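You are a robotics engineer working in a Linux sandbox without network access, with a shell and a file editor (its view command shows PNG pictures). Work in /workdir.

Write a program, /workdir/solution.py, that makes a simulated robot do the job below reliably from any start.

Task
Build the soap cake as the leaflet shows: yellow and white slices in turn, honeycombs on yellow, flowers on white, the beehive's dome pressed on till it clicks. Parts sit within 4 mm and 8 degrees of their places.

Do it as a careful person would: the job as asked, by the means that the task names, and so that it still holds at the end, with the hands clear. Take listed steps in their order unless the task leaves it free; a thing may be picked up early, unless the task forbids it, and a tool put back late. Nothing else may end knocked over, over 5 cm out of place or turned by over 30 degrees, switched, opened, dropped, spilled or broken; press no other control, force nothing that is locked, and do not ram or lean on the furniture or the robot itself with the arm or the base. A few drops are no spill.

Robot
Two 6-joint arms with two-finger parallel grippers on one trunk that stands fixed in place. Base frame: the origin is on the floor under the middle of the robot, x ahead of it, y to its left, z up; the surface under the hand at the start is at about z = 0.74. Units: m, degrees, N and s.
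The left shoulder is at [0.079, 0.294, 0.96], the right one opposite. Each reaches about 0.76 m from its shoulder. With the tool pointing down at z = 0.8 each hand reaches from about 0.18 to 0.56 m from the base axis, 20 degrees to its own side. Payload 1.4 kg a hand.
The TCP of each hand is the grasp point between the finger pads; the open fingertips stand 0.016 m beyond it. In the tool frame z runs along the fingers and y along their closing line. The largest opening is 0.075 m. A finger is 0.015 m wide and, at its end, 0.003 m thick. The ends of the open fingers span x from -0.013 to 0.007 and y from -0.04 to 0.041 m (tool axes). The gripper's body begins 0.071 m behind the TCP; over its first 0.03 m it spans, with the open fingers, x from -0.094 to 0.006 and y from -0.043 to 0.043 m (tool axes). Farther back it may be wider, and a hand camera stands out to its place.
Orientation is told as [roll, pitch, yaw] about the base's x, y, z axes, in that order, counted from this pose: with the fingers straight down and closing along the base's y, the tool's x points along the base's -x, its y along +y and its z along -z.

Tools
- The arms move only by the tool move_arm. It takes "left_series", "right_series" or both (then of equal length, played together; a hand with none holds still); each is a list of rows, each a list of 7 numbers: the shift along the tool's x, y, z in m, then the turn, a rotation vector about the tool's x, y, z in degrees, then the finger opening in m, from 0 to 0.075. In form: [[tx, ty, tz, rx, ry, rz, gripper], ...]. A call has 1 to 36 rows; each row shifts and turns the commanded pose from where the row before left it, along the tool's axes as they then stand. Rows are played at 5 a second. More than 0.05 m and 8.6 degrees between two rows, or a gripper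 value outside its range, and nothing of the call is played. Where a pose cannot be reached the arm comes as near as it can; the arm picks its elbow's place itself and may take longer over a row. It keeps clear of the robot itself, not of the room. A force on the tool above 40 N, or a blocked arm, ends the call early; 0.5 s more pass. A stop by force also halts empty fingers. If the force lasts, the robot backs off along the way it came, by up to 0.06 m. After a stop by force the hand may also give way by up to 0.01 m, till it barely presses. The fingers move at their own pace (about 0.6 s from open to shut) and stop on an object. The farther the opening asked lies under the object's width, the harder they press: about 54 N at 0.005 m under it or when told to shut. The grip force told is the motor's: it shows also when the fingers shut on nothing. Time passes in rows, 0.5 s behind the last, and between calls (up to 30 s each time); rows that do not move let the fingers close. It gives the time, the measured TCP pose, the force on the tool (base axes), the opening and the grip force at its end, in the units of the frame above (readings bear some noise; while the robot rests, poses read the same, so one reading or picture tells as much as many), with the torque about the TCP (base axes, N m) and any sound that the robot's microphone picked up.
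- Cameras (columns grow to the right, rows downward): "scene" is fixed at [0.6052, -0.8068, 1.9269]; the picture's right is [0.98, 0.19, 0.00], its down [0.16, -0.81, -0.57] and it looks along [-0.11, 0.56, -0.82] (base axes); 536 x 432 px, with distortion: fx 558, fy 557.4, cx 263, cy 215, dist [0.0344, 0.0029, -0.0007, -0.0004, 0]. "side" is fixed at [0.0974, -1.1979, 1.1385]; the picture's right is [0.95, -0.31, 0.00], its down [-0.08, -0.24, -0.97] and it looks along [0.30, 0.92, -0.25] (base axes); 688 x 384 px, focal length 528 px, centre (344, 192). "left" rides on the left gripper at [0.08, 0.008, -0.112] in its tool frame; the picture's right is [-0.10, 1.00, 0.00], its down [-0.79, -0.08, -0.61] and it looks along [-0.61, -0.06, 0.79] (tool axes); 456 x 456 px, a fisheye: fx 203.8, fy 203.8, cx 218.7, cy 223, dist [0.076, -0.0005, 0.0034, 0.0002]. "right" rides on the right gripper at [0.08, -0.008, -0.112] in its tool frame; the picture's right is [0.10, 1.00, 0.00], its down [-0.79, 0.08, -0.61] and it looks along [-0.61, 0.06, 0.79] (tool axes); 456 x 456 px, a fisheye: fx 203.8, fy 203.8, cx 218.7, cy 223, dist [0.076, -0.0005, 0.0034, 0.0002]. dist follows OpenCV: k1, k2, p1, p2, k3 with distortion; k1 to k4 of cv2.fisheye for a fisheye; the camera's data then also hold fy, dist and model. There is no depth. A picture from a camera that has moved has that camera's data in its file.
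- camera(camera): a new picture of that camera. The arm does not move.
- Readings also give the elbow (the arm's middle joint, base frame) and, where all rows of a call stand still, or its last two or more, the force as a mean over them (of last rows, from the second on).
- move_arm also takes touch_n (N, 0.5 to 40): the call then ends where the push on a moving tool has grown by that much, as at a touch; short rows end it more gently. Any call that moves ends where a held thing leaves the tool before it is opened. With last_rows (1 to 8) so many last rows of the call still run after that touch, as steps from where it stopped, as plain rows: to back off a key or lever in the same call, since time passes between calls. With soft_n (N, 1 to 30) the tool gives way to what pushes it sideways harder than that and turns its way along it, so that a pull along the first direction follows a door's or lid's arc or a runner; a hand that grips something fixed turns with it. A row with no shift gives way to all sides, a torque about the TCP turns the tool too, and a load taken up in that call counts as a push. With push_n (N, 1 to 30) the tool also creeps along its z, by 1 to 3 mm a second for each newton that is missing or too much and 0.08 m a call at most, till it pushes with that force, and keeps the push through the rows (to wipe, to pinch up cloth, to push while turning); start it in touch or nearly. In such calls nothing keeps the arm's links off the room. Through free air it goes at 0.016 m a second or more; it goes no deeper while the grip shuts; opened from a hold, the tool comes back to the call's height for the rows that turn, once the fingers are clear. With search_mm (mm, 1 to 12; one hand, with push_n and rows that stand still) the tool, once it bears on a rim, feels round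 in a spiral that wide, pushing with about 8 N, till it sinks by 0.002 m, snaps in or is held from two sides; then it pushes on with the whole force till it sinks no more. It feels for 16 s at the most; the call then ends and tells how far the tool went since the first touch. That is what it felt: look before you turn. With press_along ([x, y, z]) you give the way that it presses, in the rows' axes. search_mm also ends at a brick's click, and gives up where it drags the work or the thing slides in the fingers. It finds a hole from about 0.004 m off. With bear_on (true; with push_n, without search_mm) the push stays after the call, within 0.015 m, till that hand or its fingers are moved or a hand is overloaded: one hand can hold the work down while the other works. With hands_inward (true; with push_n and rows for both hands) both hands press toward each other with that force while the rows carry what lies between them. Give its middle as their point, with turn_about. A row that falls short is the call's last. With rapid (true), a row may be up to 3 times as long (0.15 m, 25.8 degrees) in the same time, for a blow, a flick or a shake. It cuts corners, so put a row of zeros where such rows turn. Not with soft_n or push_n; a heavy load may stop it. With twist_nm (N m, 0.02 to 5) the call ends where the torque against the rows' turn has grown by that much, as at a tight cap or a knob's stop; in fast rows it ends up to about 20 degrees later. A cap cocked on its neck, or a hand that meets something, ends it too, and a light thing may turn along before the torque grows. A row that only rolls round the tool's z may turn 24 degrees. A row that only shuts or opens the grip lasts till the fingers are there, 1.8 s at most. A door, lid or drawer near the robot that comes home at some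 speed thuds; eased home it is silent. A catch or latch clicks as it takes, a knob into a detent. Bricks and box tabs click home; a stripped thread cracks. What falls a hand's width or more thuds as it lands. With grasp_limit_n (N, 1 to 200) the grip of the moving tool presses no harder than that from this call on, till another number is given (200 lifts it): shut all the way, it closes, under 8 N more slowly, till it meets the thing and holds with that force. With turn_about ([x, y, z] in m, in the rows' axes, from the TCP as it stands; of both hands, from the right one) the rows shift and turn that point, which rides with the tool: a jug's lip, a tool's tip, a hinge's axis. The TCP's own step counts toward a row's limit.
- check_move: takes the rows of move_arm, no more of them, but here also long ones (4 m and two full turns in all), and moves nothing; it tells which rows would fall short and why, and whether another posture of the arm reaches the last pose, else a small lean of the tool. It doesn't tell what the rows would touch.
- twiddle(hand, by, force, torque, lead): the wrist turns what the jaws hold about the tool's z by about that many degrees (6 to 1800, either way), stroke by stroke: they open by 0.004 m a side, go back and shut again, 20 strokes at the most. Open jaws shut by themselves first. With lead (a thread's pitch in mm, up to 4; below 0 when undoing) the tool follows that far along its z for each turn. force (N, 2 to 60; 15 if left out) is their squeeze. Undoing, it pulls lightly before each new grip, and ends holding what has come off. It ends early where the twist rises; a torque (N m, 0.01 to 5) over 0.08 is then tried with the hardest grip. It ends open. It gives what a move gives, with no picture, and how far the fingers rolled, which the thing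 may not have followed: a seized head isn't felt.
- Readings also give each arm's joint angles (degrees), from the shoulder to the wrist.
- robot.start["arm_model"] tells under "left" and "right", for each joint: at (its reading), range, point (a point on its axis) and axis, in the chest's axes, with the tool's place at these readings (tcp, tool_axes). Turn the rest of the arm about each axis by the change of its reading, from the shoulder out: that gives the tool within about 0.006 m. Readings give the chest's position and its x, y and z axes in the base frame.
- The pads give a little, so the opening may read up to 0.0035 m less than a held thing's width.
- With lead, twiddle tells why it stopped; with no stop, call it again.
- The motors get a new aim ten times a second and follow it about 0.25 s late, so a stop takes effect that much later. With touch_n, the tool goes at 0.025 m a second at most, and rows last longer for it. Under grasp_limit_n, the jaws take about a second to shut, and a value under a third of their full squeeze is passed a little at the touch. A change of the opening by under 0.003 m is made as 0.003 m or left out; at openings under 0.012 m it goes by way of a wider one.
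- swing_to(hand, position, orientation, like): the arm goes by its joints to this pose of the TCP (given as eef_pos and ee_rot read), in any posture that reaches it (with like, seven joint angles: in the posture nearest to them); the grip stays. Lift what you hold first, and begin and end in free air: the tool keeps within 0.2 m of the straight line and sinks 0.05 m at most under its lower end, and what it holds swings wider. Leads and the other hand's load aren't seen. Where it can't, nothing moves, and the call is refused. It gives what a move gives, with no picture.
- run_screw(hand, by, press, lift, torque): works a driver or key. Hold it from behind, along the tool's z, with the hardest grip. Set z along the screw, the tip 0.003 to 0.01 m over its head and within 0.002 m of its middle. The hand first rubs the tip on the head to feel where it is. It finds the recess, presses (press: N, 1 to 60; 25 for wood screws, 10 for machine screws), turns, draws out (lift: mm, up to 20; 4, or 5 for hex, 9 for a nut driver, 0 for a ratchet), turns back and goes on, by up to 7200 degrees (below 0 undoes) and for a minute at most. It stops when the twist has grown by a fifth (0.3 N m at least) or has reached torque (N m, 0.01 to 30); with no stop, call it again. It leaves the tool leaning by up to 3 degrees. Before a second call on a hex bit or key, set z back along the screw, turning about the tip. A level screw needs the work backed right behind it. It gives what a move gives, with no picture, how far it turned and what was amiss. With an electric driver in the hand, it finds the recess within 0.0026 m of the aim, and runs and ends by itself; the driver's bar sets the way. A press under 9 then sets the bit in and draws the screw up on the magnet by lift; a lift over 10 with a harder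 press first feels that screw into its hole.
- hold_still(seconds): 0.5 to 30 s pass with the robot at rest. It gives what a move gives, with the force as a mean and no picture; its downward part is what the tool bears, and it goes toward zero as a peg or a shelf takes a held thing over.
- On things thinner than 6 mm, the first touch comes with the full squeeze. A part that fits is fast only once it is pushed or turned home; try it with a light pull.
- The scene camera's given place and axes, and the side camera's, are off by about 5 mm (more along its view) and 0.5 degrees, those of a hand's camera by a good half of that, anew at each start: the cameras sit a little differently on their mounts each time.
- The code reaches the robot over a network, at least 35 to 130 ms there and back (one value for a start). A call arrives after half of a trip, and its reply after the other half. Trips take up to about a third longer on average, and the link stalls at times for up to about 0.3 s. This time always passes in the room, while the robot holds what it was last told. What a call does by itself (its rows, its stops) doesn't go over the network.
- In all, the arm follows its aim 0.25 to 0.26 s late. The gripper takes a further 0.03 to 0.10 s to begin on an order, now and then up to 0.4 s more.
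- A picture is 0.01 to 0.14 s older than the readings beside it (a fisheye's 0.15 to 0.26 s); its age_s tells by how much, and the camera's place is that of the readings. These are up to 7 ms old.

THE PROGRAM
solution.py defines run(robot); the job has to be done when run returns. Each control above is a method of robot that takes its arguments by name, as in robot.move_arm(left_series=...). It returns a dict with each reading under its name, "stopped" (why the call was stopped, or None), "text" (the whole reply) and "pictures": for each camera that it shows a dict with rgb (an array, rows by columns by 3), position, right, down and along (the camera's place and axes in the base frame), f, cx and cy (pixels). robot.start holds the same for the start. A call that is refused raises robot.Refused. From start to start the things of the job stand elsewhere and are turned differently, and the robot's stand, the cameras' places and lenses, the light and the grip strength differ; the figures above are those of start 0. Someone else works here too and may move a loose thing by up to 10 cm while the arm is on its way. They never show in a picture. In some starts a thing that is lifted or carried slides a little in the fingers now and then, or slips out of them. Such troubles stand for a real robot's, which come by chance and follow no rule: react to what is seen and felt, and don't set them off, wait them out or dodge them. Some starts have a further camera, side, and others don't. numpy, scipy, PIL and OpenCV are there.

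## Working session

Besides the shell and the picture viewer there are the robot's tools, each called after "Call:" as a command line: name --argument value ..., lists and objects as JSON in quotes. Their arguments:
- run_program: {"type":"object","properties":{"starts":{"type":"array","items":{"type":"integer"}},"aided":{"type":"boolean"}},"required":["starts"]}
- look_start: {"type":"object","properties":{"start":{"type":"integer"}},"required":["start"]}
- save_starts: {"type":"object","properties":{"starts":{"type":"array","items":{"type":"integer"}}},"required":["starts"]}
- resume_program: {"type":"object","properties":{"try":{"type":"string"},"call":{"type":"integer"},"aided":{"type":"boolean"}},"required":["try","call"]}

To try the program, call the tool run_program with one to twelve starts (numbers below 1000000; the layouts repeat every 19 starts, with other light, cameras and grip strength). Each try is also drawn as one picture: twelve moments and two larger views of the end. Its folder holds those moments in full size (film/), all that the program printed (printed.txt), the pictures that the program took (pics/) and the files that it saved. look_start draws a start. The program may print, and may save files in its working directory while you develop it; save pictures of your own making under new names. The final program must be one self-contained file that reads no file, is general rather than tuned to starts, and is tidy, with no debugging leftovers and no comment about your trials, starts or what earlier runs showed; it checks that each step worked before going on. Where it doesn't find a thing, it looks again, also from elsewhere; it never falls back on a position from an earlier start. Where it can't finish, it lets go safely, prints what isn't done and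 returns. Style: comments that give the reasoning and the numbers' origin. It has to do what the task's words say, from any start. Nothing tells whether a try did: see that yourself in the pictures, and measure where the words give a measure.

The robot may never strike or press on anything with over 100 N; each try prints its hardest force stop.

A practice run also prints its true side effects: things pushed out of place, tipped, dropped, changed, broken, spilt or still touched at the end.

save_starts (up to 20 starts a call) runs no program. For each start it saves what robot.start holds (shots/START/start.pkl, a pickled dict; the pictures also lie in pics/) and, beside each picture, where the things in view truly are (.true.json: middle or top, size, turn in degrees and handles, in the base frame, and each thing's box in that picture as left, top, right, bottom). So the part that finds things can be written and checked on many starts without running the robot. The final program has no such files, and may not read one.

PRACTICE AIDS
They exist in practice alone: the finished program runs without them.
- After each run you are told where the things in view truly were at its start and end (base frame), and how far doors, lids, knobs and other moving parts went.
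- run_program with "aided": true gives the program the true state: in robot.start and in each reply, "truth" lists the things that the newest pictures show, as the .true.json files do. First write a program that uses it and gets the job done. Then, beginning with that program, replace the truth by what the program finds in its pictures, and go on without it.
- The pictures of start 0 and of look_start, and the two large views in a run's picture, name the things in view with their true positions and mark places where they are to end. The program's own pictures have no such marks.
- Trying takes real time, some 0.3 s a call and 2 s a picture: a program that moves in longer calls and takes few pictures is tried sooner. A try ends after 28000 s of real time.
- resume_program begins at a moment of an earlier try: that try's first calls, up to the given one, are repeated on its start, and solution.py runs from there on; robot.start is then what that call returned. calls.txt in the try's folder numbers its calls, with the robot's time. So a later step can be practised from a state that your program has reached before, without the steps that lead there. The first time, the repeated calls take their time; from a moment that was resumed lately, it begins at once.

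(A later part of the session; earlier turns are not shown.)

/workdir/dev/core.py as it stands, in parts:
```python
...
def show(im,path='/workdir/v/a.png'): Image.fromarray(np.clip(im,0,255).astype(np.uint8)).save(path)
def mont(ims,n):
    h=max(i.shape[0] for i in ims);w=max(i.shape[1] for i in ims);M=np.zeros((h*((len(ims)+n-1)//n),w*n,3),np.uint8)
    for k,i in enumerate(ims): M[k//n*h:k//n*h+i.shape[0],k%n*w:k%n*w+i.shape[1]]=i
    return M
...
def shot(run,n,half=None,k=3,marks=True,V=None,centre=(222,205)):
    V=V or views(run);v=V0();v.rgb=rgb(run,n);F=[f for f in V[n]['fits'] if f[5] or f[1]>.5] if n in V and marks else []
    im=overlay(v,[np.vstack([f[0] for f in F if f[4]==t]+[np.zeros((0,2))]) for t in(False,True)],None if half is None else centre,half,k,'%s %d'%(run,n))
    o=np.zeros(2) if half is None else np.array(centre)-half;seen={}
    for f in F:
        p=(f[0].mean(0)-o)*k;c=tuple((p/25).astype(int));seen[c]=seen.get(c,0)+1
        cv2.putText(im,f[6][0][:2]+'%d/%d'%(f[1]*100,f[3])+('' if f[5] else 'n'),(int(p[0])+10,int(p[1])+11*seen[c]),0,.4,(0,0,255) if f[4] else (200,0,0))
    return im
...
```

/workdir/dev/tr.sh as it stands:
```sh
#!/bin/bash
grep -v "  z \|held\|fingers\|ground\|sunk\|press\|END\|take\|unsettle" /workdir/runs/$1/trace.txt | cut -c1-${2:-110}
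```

Call:
run_program --starts '[19,20,21,22,24,27,28,29,30,32,34,37]'

```text
start 19: the simulator could not run this start; take another

start 20: the simulator could not run this start; take another

start 21: the simulator could not run this start; take another

start 22: the simulator could not run this start; take another

start 24: the program ran to its end; ended at 1241 s after 622 calls; force stops 1, the hardest at 40 N; side effects: none; picture: runs/016_start24/film.png
truly, at the start (base frame, m): cake plate middle [0.49, 0.055, 0.752], turned -90.0 degrees; soap honeycomb middle [0.25, -0.265, 0.747], turned 156.0 degrees; goat milk soap slice middle [0.295, 0.195, 0.767], turned -146.0 degrees; soap flower middle [0.635, -0.298, 0.747], turned -77.0 degrees; turmeric soap slice middle [0.442, 0.447, 0.773], turned 1.0 degrees; turmeric soap slice middle [0.319, 0.332, 0.767], turned 73.0 degrees; soap honeycomb middle [0.556, -0.204, 0.753], turned -125.0 degrees; goat milk soap slice middle [0.524, 0.232, 0.773], turned 178.0 degrees; goat milk soap slice middle [0.711, 0.394, 0.767], turned 149.0 degrees; turmeric soap slice middle [0.519, 0.322, 0.773], turned -177.0 degrees; soap honeycomb middle [0.698, -0.231, 0.747], turned 148.0 degrees; goat milk soap slice middle [0.443, 0.33, 0.773], turned 164.0 degrees; soap flower middle [0.466, -0.436, 0.747], turned -21.0 degrees; soap flower middle [0.485, -0.237, 0.753], turned -95.0 degrees; turmeric soap slice middle [0.615, 0.358, 0.773], turned -172.0 degrees; soap honeycomb middle [0.231, -0.081, 0.747], turned -46.0 degrees
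truly, at the end (base frame, m): cake plate middle [0.49, 0.055, 0.752], turned -90.0 degrees; soap honeycomb middle [0.25, -0.265, 0.747], turned 156.0 degrees; goat milk soap slice middle [0.449, 0.014, 0.781], turned -135.0 degrees; soap flower middle [0.635, -0.298, 0.747], turned -77.0 degrees; turmeric soap slice middle [0.49, -0.002, 0.781], turned -90.0 degrees; turmeric soap slice middle [0.49, 0.113, 0.781], turned 90.0 degrees; soap honeycomb middle [0.557, -0.209, 0.753], turned -126.0 degrees; goat milk soap slice middle [0.531, 0.095, 0.781], turned 45.0 degrees; goat milk soap slice middle [0.532, 0.014, 0.781], turned -45.0 degrees; turmeric soap slice middle [0.432, 0.054, 0.781], turned 179.0 degrees; soap honeycomb middle [0.698, -0.231, 0.747], turned 148.0 degrees; goat milk soap slice middle [0.45, 0.097, 0.781], turned 135.0 degrees; soap flower middle [0.466, -0.436, 0.747], turned -21.0 degrees; soap flower middle [0.485, -0.237, 0.753], turned -95.0 degrees; turmeric soap slice middle [0.547, 0.055, 0.781], turned 0.0 degrees; soap honeycomb middle [0.231, -0.081, 0.747], turned -46.0 degrees
the hive base is not seen where it was
the hive base is not seen where it was
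the big ring is not seen where it was
the left arm stopped: stopped in row 1 (left hand): the force on the tool passed its limit at 40 N (the readings are from after the stop); the commanded pose is now the measured one
the small ring is not seen where it was
the small ring is not seen where it was
the small ring is not seen where it was
the small ring is not seen where it was
the small ring is not seen where it was
the small ring is not seen where it was
not in place: small ring, dome, honeycomb, flower, honeycomb, flower, honeycomb, flower, honeycomb, flower
Traceback (most recent call last):
  File "solution.py", line 2016, in run
    try: job(r)
         ~~~^^^
  File "solution.py", line 1950, in job
    builder.build()
    ~~~~~~~~~~~~~^^
  File "solution.py", line 1927, in build
    self.recover(setback)
    ~~~~~~~~~~~~^^^^^^^^^
  File "solution.py", line 1971, in new
    if before: before(s,*a,**k)
               ~~~~~~^^^^^^^^^^
  File "solution.py", line 2011, in <lambda>
    _wrap(Builder,'recover',before=lambda b,*a:(_t('SETBACK',a[0],'' if isinstance(a[0],Setback) else ''.join(_tb.format_exception(a[0]))),_K.append(1),len(_K)>_MAXK and 1/0))
                                                                                                                                                                          ~^~
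ZeroDivisionError: division by zero

real 2177 cpu 217 calls 623 seated 10

start 27: the simulator could not run this start; take another

start 28: the simulator could not run this start; take another

start 29: the program ran to its end; ended at 2633 s after 1294 calls; force stops 0; side effects: none; picture: runs/016_start29/film.png
truly, at the start (base frame, m): cake plate middle [0.49, -0.045, 0.752], turned -90.0 degrees; soap honeycomb middle [0.266, -0.154, 0.747], turned 135.0 degrees; goat milk soap slice middle [0.65, 0.035, 0.767], turned 66.0 degrees; soap flower middle [0.457, -0.199, 0.753], turned -3.0 degrees; turmeric soap slice middle [0.375, 0.424, 0.767], turned -74.0 degrees; turmeric soap slice middle [0.724, 0.309, 0.767], turned -102.0 degrees; soap honeycomb middle [0.651, -0.167, 0.747], turned -151.0 degrees; goat milk soap slice middle [0.361, 0.131, 0.771], turned -139.0 degrees; goat milk soap slice middle [0.593, 0.3, 0.773], turned 0.0 degrees; turmeric soap slice middle [0.513, 0.21, 0.773], turned 180.0 degrees; soap honeycomb middle [0.405, -0.288, 0.753], turned -16.0 degrees; goat milk soap slice middle [0.495, 0.358, 0.771], turned 177.0 degrees; soap flower middle [0.522, -0.499, 0.747], turned -124.0 degrees; soap flower middle [0.492, -0.331, 0.753], turned -96.0 degrees; turmeric soap slice middle [0.65, 0.168, 0.772], turned 65.0 degrees; soap honeycomb middle [0.667, -0.337, 0.747], turned 145.0 degrees
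truly, at the end (base frame, m): cake plate middle [0.49, -0.045, 0.752], turned -90.0 degrees; soap honeycomb middle [0.429, -0.045, 0.803], turned 180.0 degrees; goat milk soap slice middle [0.532, -0.086, 0.781], turned -45.0 degrees; soap flower middle [0.447, -0.002, 0.803], turned -90.0 degrees; turmeric soap slice middle [0.489, 0.013, 0.781], turned 90.0 degrees; turmeric soap slice middle [0.549, -0.045, 0.781], turned 0.0 degrees; soap honeycomb middle [0.489, 0.018, 0.803], turned -90.0 degrees; goat milk soap slice middle [0.449, -0.086, 0.781], turned -135.0 degrees; goat milk soap slice middle [0.531, -0.004, 0.781], turned 45.0 degrees; turmeric soap slice middle [0.432, -0.045, 0.781], turned 180.0 degrees; soap honeycomb middle [0.49, -0.107, 0.803], turned 30.0 degrees; goat milk soap slice middle [0.449, -0.003, 0.781], turned 135.0 degrees; soap flower middle [0.522, -0.499, 0.747], turned -124.0 degrees; soap flower middle [0.492, -0.331, 0.753], turned -96.0 degrees; turmeric soap slice middle [0.49, -0.104, 0.781], turned -90.0 degrees; soap honeycomb middle [0.553, -0.045, 0.803], turned 121.0 degrees
the white slice is not seen where it was
the small ring is not seen where it was
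the small ring is not seen where it was
the small ring is not seen where it was
the hive base is not seen where it was
the hive base is not seen where it was
the hive base is not seen where it was
the hive base is not seen where it was
the hive base is not seen where it was
the big ring is not seen where it was
not in place: hive base, big ring, small ring, dome, flower, flower
real 3792 cpu 329 calls 1295 seated 14

start 30: the simulator could not run this start; take another

start 32: the program ran to its end; ended at 1455 s after 773 calls; force stops 0; side effects: none; picture: runs/016_start32/film.png
truly, at the start (base frame, m): cake plate middle [0.49, -0.045, 0.752], turned -90.0 degrees; soap honeycomb middle [0.663, -0.136, 0.747], turned 122.0 degrees; goat milk soap slice middle [0.325, 0.189, 0.767], turned 93.0 degrees; soap flower middle [0.491, -0.188, 0.753], turned -46.0 degrees; turmeric soap slice middle [0.709, 0.308, 0.767], turned -126.0 degrees; turmeric soap slice middle [0.421, 0.21, 0.773], turned 5.0 degrees; soap honeycomb middle [0.673, -0.283, 0.747], turned -114.0 degrees; goat milk soap slice middle [0.514, 0.119, 0.773], turned 175.0 degrees; goat milk soap slice middle [0.475, 0.428, 0.767], turned 127.0 degrees; turmeric soap slice middle [0.514, 0.21, 0.773], turned 180.0 degrees; soap honeycomb middle [0.699, -0.441, 0.747], turned 79.0 degrees; goat milk soap slice middle [0.574, 0.332, 0.773], turned 116.0 degrees; soap flower middle [0.43, -0.198, 0.753], turned -149.0 degrees; soap flower middle [0.485, -0.337, 0.753], turned -95.0 degrees; turmeric soap slice middle [0.652, 0.202, 0.771], turned 7.0 degrees; soap honeycomb middle [0.421, -0.455, 0.75], turned 85.0 degrees
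truly, at the end (base frame, m): cake plate middle [0.49, -0.045, 0.752], turned -90.0 degrees; soap honeycomb middle [0.489, 0.016, 0.803], turned -150.0 degrees; goat milk soap slice middle [0.45, -0.005, 0.781], turned 135.0 degrees; soap flower middle [0.533, -0.002, 0.803], turned -91.0 degrees; turmeric soap slice middle [0.548, -0.045, 0.781], turned 0.0 degrees; turmeric soap slice middle [0.489, 0.013, 0.781], turned 90.0 degrees; soap honeycomb middle [0.491, -0.105, 0.803], turned -90.0 degrees; goat milk soap slice middle [0.449, -0.087, 0.781], turned -135.0 degrees; goat milk soap slice middle [0.53, -0.086, 0.781], turned -45.0 degrees; turmeric soap slice middle [0.432, -0.046, 0.781], turned 180.0 degrees; soap honeycomb middle [0.553, -0.045, 0.803], turned 121.0 degrees; goat milk soap slice middle [0.53, -0.005, 0.781], turned 44.0 degrees; soap flower middle [0.448, -0.003, 0.803], turned 90.0 degrees; soap flower middle [0.446, -0.089, 0.803], turned -180.0 degrees; turmeric soap slice middle [0.49, -0.102, 0.781], turned -90.0 degrees; soap honeycomb middle [0.428, -0.046, 0.803], turned 180.0 degrees
the cake is complete
real 2667 cpu 201 calls 774 seated 20

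start 34: the program ran to its end; ended at 1402 s after 764 calls; force stops 0; side effects: none; picture: runs/016_start34/film.png
truly, at the start (base frame, m): cake plate middle [0.477, -0.042, 0.752], turned -89.0 degrees; soap honeycomb middle [0.42, -0.199, 0.753], turned 75.0 degrees; goat milk soap slice middle [0.302, 0.131, 0.767], turned -112.0 degrees; soap flower middle [0.328, -0.226, 0.747], turned 132.0 degrees; turmeric soap slice middle [0.421, 0.345, 0.773], turned 165.0 degrees; turmeric soap slice middle [0.337, 0.233, 0.767], turned -77.0 degrees; soap honeycomb middle [0.69, -0.321, 0.747], turned 45.0 degrees; goat milk soap slice middle [0.514, 0.119, 0.773], turned 175.0 degrees; goat milk soap slice middle [0.498, 0.3, 0.773], turned 91.0 degrees; turmeric soap slice middle [0.514, 0.21, 0.773], turned 180.0 degrees; soap honeycomb middle [0.555, -0.501, 0.747], turned 70.0 degrees; goat milk soap slice middle [0.59, 0.222, 0.773], turned -8.0 degrees; soap flower middle [0.644, -0.197, 0.747], turned 41.0 degrees; soap flower middle [0.485, -0.337, 0.753], turned -95.0 degrees; turmeric soap slice middle [0.564, 0.457, 0.767], turned -8.0 degrees; soap honeycomb middle [0.42, -0.474, 0.747], turned 154.0 degrees
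truly, at the end (base frame, m): cake plate middle [0.477, -0.042, 0.752], turned -89.0 degrees; soap honeycomb middle [0.477, -0.102, 0.803], turned -149.0 degrees; goat milk soap slice middle [0.437, -0.084, 0.781], turned -134.0 degrees; soap flower middle [0.434, -0.087, 0.803], turned -133.0 degrees; turmeric soap slice middle [0.476, 0.016, 0.781], turned 91.0 degrees; turmeric soap slice middle [0.478, -0.099, 0.781], turned -89.0 degrees; soap honeycomb middle [0.539, -0.041, 0.803], turned 61.0 degrees; goat milk soap slice middle [0.518, -0.081, 0.781], turned -44.0 degrees; goat milk soap slice middle [0.435, -0.002, 0.781], turned 136.0 degrees; turmeric soap slice middle [0.419, -0.043, 0.781], turned -179.0 degrees; soap honeycomb middle [0.476, 0.02, 0.803], turned 151.0 degrees; goat milk soap slice middle [0.518, -0.001, 0.781], turned 45.0 degrees; soap flower middle [0.521, 0.002, 0.803], turned 45.0 degrees; soap flower middle [0.433, 0.001, 0.803], turned -45.0 degrees; turmeric soap slice middle [0.535, -0.041, 0.781], turned 1.0 degrees; soap honeycomb middle [0.416, -0.043, 0.803], turned -120.0 degrees
the cake is complete
real 2584 cpu 191 calls 765 seated 20

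start 37: the program ran to its end; ended at 1670 s after 851 calls; force stops 1, the hardest at 40 N; side effects: none; picture: runs/016_start37/film.png
truly, at the start (base frame, m): cake plate middle [0.489, 0.05, 0.752], turned -88.0 degrees; soap honeycomb middle [0.672, -0.163, 0.747], turned -100.0 degrees; goat milk soap slice middle [0.427, 0.373, 0.773], turned -76.0 degrees; soap flower middle [0.757, -0.305, 0.747], turned -49.0 degrees; turmeric soap slice middle [0.655, 0.284, 0.771], turned -161.0 degrees; turmeric soap slice middle [0.292, 0.189, 0.767], turned 40.0 degrees; soap honeycomb middle [0.447, -0.092, 0.753], turned -12.0 degrees; goat milk soap slice middle [0.432, 0.276, 0.773], turned -106.0 degrees; goat milk soap slice middle [0.724, 0.409, 0.767], turned -63.0 degrees; turmeric soap slice middle [0.514, 0.31, 0.773], turned 180.0 degrees; soap honeycomb middle [0.582, 0.197, 0.753], turned 56.0 degrees; goat milk soap slice middle [0.453, 0.538, 0.767], turned 138.0 degrees; soap flower middle [0.434, -0.333, 0.753], turned -7.0 degrees; soap flower middle [0.485, -0.237, 0.753], turned -95.0 degrees; turmeric soap slice middle [0.301, 0.293, 0.767], turned -15.0 degrees; soap honeycomb middle [0.535, -0.36, 0.747], turned -172.0 degrees
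truly, at the end (base frame, m): cake plate middle [0.489, 0.05, 0.752], turned -88.0 degrees; soap honeycomb middle [0.634, -0.187, 0.747], turned -177.0 degrees; goat milk soap slice middle [0.449, 0.008, 0.781], turned -134.0 degrees; soap flower middle [0.757, -0.305, 0.747], turned -49.0 degrees; turmeric soap slice middle [0.547, 0.05, 0.781], turned 1.0 degrees; turmeric soap slice middle [0.487, 0.107, 0.781], turned 91.0 degrees; soap honeycomb middle [0.427, 0.048, 0.803], turned 125.0 degrees; goat milk soap slice middle [0.528, 0.091, 0.781], turned 46.0 degrees; goat milk soap slice middle [0.53, 0.01, 0.781], turned -44.0 degrees; turmeric soap slice middle [0.49, -0.007, 0.781], turned -88.0 degrees; soap honeycomb middle [0.486, 0.11, 0.803], turned -29.0 degrees; goat milk soap slice middle [0.447, 0.089, 0.781], turned 136.0 degrees; soap flower middle [0.434, -0.333, 0.753], turned -7.0 degrees; soap flower middle [0.485, -0.237, 0.753], turned -95.0 degrees; turmeric soap slice middle [0.431, 0.049, 0.781], turned -179.0 degrees; soap honeycomb middle [0.491, -0.011, 0.803], turned -29.0 degrees
the yellow slice is not seen where it was
the left arm stopped: stopped in row 6 (left hand): the held thing left the tool; the commanded pose is now the measured one
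the big ring is not seen where it was
the big ring is not seen where it was
the fingers shut to 0.0 mm on the big ring
the fingers shut to 0.0 mm on the big ring
the big ring is not seen where it was
the left arm stopped: stopped in row 3 (left hand): the force on the tool passed its limit at 40 N (the readings are from after the stop); the commanded pose is now the measured one
the honeycomb is not seen where it was
the honeycomb is not seen where it was
not in place: honeycomb, flower, flower, flower, flower
Traceback (most recent call last):
  File "solution.py", line 2016, in run
    try: job(r)
         ~~~^^^
  File "solution.py", line 1950, in job
    builder.build()
    ~~~~~~~~~~~~~^^
  File "solution.py", line 1927, in build
    self.recover(setback)
    ~~~~~~~~~~~~^^^^^^^^^
  File "solution.py", line 1971, in new
    if before: before(s,*a,**k)
               ~~~~~~^^^^^^^^^^
  File "solution.py", line 2011, in <lambda>
    _wrap(Builder,'recover',before=lambda b,*a:(_t('SETBACK',a[0],'' if isinstance(a[0],Setback) else ''.join(_tb.format_exception(a[0]))),_K.append(1),len(_K)>_MAXK and 1/0))
                                                                                                                                                                          ~^~
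ZeroDivisionError: division by zero

real 2709 cpu 243 calls 852 seated 15
```

```bash
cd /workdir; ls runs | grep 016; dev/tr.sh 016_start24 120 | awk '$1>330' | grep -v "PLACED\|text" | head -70
```

```text
016_start19
016_start20
016_start21
016_start22
016_start24
016_start27
016_start28
016_start29
016_start30
016_start32
016_start34
016_start37
331   distrust honeycomb [245 -267 739] 1 -> 1
336 FOUND 4 4444 4444 4 4 4 4 2411 4441
336 FETCH white slice [340 -42 740] lean 0 right w 55 floor 31 head 78 tilt 24 slack 36
346  DELIVER seat 7 [534 3 754] head 11 tilt 23 slack 25
362 FETCH hive base [645 -67 739] lean 0 right w 54 floor 44 head -7 tilt 40 slack 28
372  DELIVER spot [340 -20 740] head -30 tilt 40 slack 45
383 FETCH hive base [341 -20 740] lean 0 left w 54 floor 44 head -86 tilt 16 slack 34
386   distrust hive base [341 -20 740] 1 -> 3
386   distrust hive base [341 -20 740] 2 -> 1
386 SETBACK the hive base is not seen where it was 
387 FETCH hive base [341 -20 740] lean 0 left w 54 floor 44 head -11 tilt 16 slack 55
389   distrust hive base [341 -20 740] 1 -> 0
389   distrust honeycomb [245 -267 738] 1 -> 0
389   distrust hive base [341 -20 740] 2 -> -2
389 SETBACK the hive base is not seen where it was 
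396   distrust honeycomb [552 -213 746] 1 -> 3
404 FOUND 4 4444 4444 1 4 4 4 4433 4444
404 FETCH hive base [340 -20 740] lean 0 left w 54 floor 44 head 79 tilt 16 slack 37
414  DELIVER seat 8 [492 47 754] head 44 tilt 15 slack 32
419    regain from 0.52 False
424    regain from 0.53 False
428    regain from 0.54 False
435 FETCH big ring [264 15 736] lean 2 left w 48 floor 6 head -53 tilt 52 slack 38
437   distrust honeycomb [231 -83 739] 1 -> 3
437   distrust flower [482 -181 746] 1 -> 3
445  DELIVER spot [320 100 740] head 53 tilt 54 slack 32
461   distrust big ring [324 101 844] 5 -> -1
506 FOUND 4 4444 4444 4 1 4 4 4444 4444
506 FETCH big ring [324 100 739] lean 1 left w 48 floor 3 head 8 tilt 15 slack 50
509   distrust big ring [324 100 739] 2 -> -1
509 SETBACK the big ring is not seen where it was 
514   distrust big ring [324 100 740] 1 -> -1
520 FOUND 4 4444 4444 4 1 4 4 4444 4444
520 FETCH big ring [323 101 740] lean 2 left w 48 floor 3 head -68 tilt 14 slack 53
522   distrust honeycomb [231 -83 739] 1 -> 3
525   distrust honeycomb [231 -83 739] 1 -> 2
529 SETBACK the left arm stopped: stopped in row 1 (left hand): the force on the tool passed its limit at 40 N (the read
531 FETCH big ring [323 101 740] lean 0 left w 48 floor 3 head 21 tilt 16 slack 49
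541  DELIVER seat 9 [492 47 814] head 44 tilt 15 slack 30
579 FETCH small ring [533 -95 746] lean 1 right w 38 floor 3 head 68 tilt 24 slack 36
585   distrust small ring [533 -95 746] 2 -> 2
585 SETBACK the small ring is not seen where it was 
586 FETCH small ring [533 -95 746] lean 0 right w 38 floor 3 head 68 tilt 24 slack 35
591   distrust small ring [533 -95 746] 2 -> 1
591 SETBACK the small ring is not seen where it was 
592 FETCH small ring [533 -95 746] lean 0 right w 38 floor 3 head 68 tilt 24 slack 35
597   distrust small ring [533 -95 746] 2 -> 0
597 SETBACK the small ring is not seen where it was 
598 FETCH small ring [533 -95 746] lean 0 right w 38 floor 3 head -68 tilt 24 slack 35
600   distrust small ring [533 -95 746] 2 -> -2
600 SETBACK the small ring is not seen where it was 
605 FOUND 4 4444 4444 4 4 1 4 4444 4444
605 FETCH small ring [533 -94 744] lean 1 right w 38 floor 3 head -69 tilt 24 slack 36
607   distrust small ring [533 -94 744] 2 -> -1
607 SETBACK the small ring is not seen where it was 
612 FOUND 4 4444 4444 4 4 1 4 4444 4444
612 FETCH small ring [533 -95 745] lean 1 right w 38 floor 3 head -68 tilt 24 slack 38
614   distrust small ring [533 -95 745] 2 -> -1
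614 SETBACK the small ring is not seen where it was 
619 FOUND 4 4444 4444 4 4 1 4 4444 4444
619 FETCH small ring [533 -95 745] lean 0 right w 38 floor 3 head -68 tilt 24 slack 35
621   distrust small ring [533 -95 745] 2 -> -1
621 SETBACK the small ring is not seen where it was 
622 CRASH Traceback (most recent call last):
  File "solution.py", line 2016, in run
    try: job(r)
         ~~~^^^
  File "solution.py", line 1950, in job
    builder.build()
    ~~~~~~~~~~~~~^^
```

View /workdir/runs/016_start24/film.png

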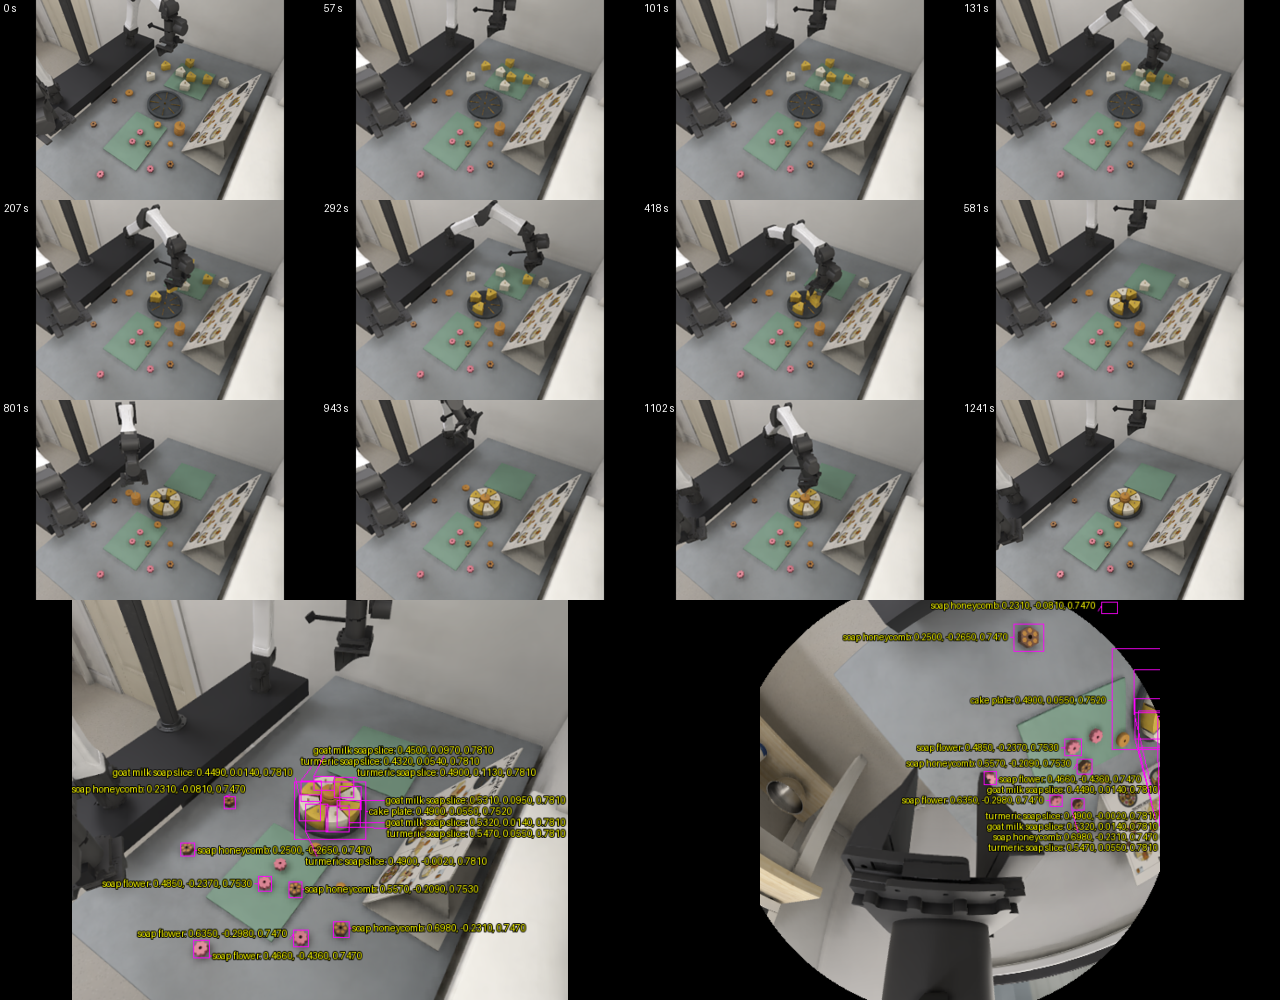

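```bash
cd /workdir && awk '($1>=435&&$1<=461)||($1>=520&&$1<=531)' runs/016_start24/trace.txt | cut -c1-130; cd dev; python - <<'E'
from core import *
r='016_start24';show(mont([shot(r,n,half=110,k=2,centre=(222,170)) for n in (386,389,509,585,600,607)],3))
E
```

```text
435  PLACED [-0.3 -0.1 0.0] yaw 0.0 lean 0.5 trust 4
435 FETCH big ring [264 15 736] lean 2 left w 48 floor 6 head -53 tilt 52 slack 38
437   distrust honeycomb [231 -83 739] 1 -> 3
437   distrust flower [482 -181 746] 1 -> 3
437    ground z -1.8 lean 0.4 -> z -0.2 swell -0.3%
438     z 43.0 miss [-1.9 0.3 -0.6] lead [-1.3 0.2 -0.4] F [-2 1 2]
439     z 32.0 miss [-1.6 -0.6 1.0] lead [-2.4 -0.2 0.2] F [-0 0 1]
440    unsettle flower [482 -181 746] 
441     z 23.4 miss [-1.6 0.3 -0.1] lead [-3.6 0.0 0.2] F [0 1 2]
442     z 19.4 miss [-0.2 0.2 -0.4] lead [-3.7 0.2 -0.1] F [1 1 2]
443    fingers 0.0 -> 46.2, 51 N
445    held True moved [-0.5 -0.1 0.5 0.2 0.5 0.4]
445  DELIVER spot [320 100 740] head 53 tilt 54 slack 32
447    unsettle big ring [321 101 843] held
447    held True moved [-0.4 -0.5 -1.1 -0.9 -0.7 1.5]
448     z 37.2 miss [-3.9 -0.3 -87.6] lead [-3.5 -0.3 -5.4] F [-0 1 -0]
449     z 29.2 miss [-3.9 -0.3 -95.6] lead [-5.8 -0.5 -9.0] F [-0 2 1]
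450    held True moved [-0.5 2.8 0.2 0.5 -0.2 1.0]
451     z 23.7 miss [-4.3 -0.3 -100.7] lead [-7.9 -0.6 -12.0] F [-0 1 2]
452     z 20.7 miss [-4.3 -0.3 -103.7] lead [-9.2 -0.7 -13.8] F [0 1 0]
453     z 20.7 miss [-4.3 -0.3 -103.7] lead [-9.2 -0.7 -14.0] F [1 2 0]
454     z 20.7 miss [-4.3 -0.3 -103.7] lead [-9.2 -0.7 -14.0] F [0 2 1]
455     z 20.7 miss [-4.3 -0.3 -103.7] lead [-9.2 -0.7 -14.0] F [0 2 1]
456     z 20.7 miss [-4.3 -0.3 -103.7] lead [-9.2 -0.7 -14.0] F [0 1 0]
457     z 20.7 miss [-4.3 -0.3 -103.7] lead [-9.2 -0.7 -14.0] F [1 2 1]
457    sunk False [-4.3 -0.3 -103.7]
458    held True moved [0.1 -0.2 0.1 -0.2 0.0 0.2]
459      text ['heard: thud']
459    fingers 56.0 -> 56.4, 0 N
461    unsettle hive base [492 47 754] seated
461    unsettle yellow slice [493 109 754] seated
461   distrust big ring [324 101 844] 5 -> -1
461  PLACED [4.3 0.6 103.6] yaw -0.0 lean 3.3 trust -1
520    unsettle yellow slice [494 109 754] seated
520 FOUND 4 4444 4444 4 1 4 4 4444 4444
520 FETCH big ring [323 101 740] lean 2 left w 48 floor 3 head -68 tilt 14 slack 53
522   distrust honeycomb [231 -83 739] 1 -> 3
522    ground z -0.8 lean 1.2 -> z -0.1 swell -0.4%
523     z 45.5 miss [-6.2 -1.8 24.2] lead [-4.2 -1.2 4.2] F [-2 0 2]
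524     z 34.5 miss [-3.9 -2.5 18.0] lead [-6.9 -3.0 8.4] F [2 1 15]
525   distrust honeycomb [231 -83 739] 1 -> 2
526     z 23.5 miss [-1.4 -4.1 9.8] lead [-7.9 -5.9 12.6] F [1 4 30]
527     z 19.5 miss [-1.4 -3.5 5.7] lead [-8.8 -8.3 14.0] F [2 4 30]
529 SETBACK the left arm stopped: stopped in row 1 (left hand): the force on the tool passed its limit at 40 N (the readings are f
530    fingers 60.0 -> 59.4, 0 N
531 FETCH big ring [323 101 740] lean 0 left w 48 floor 3 head 21 tilt 16 slack 49
```

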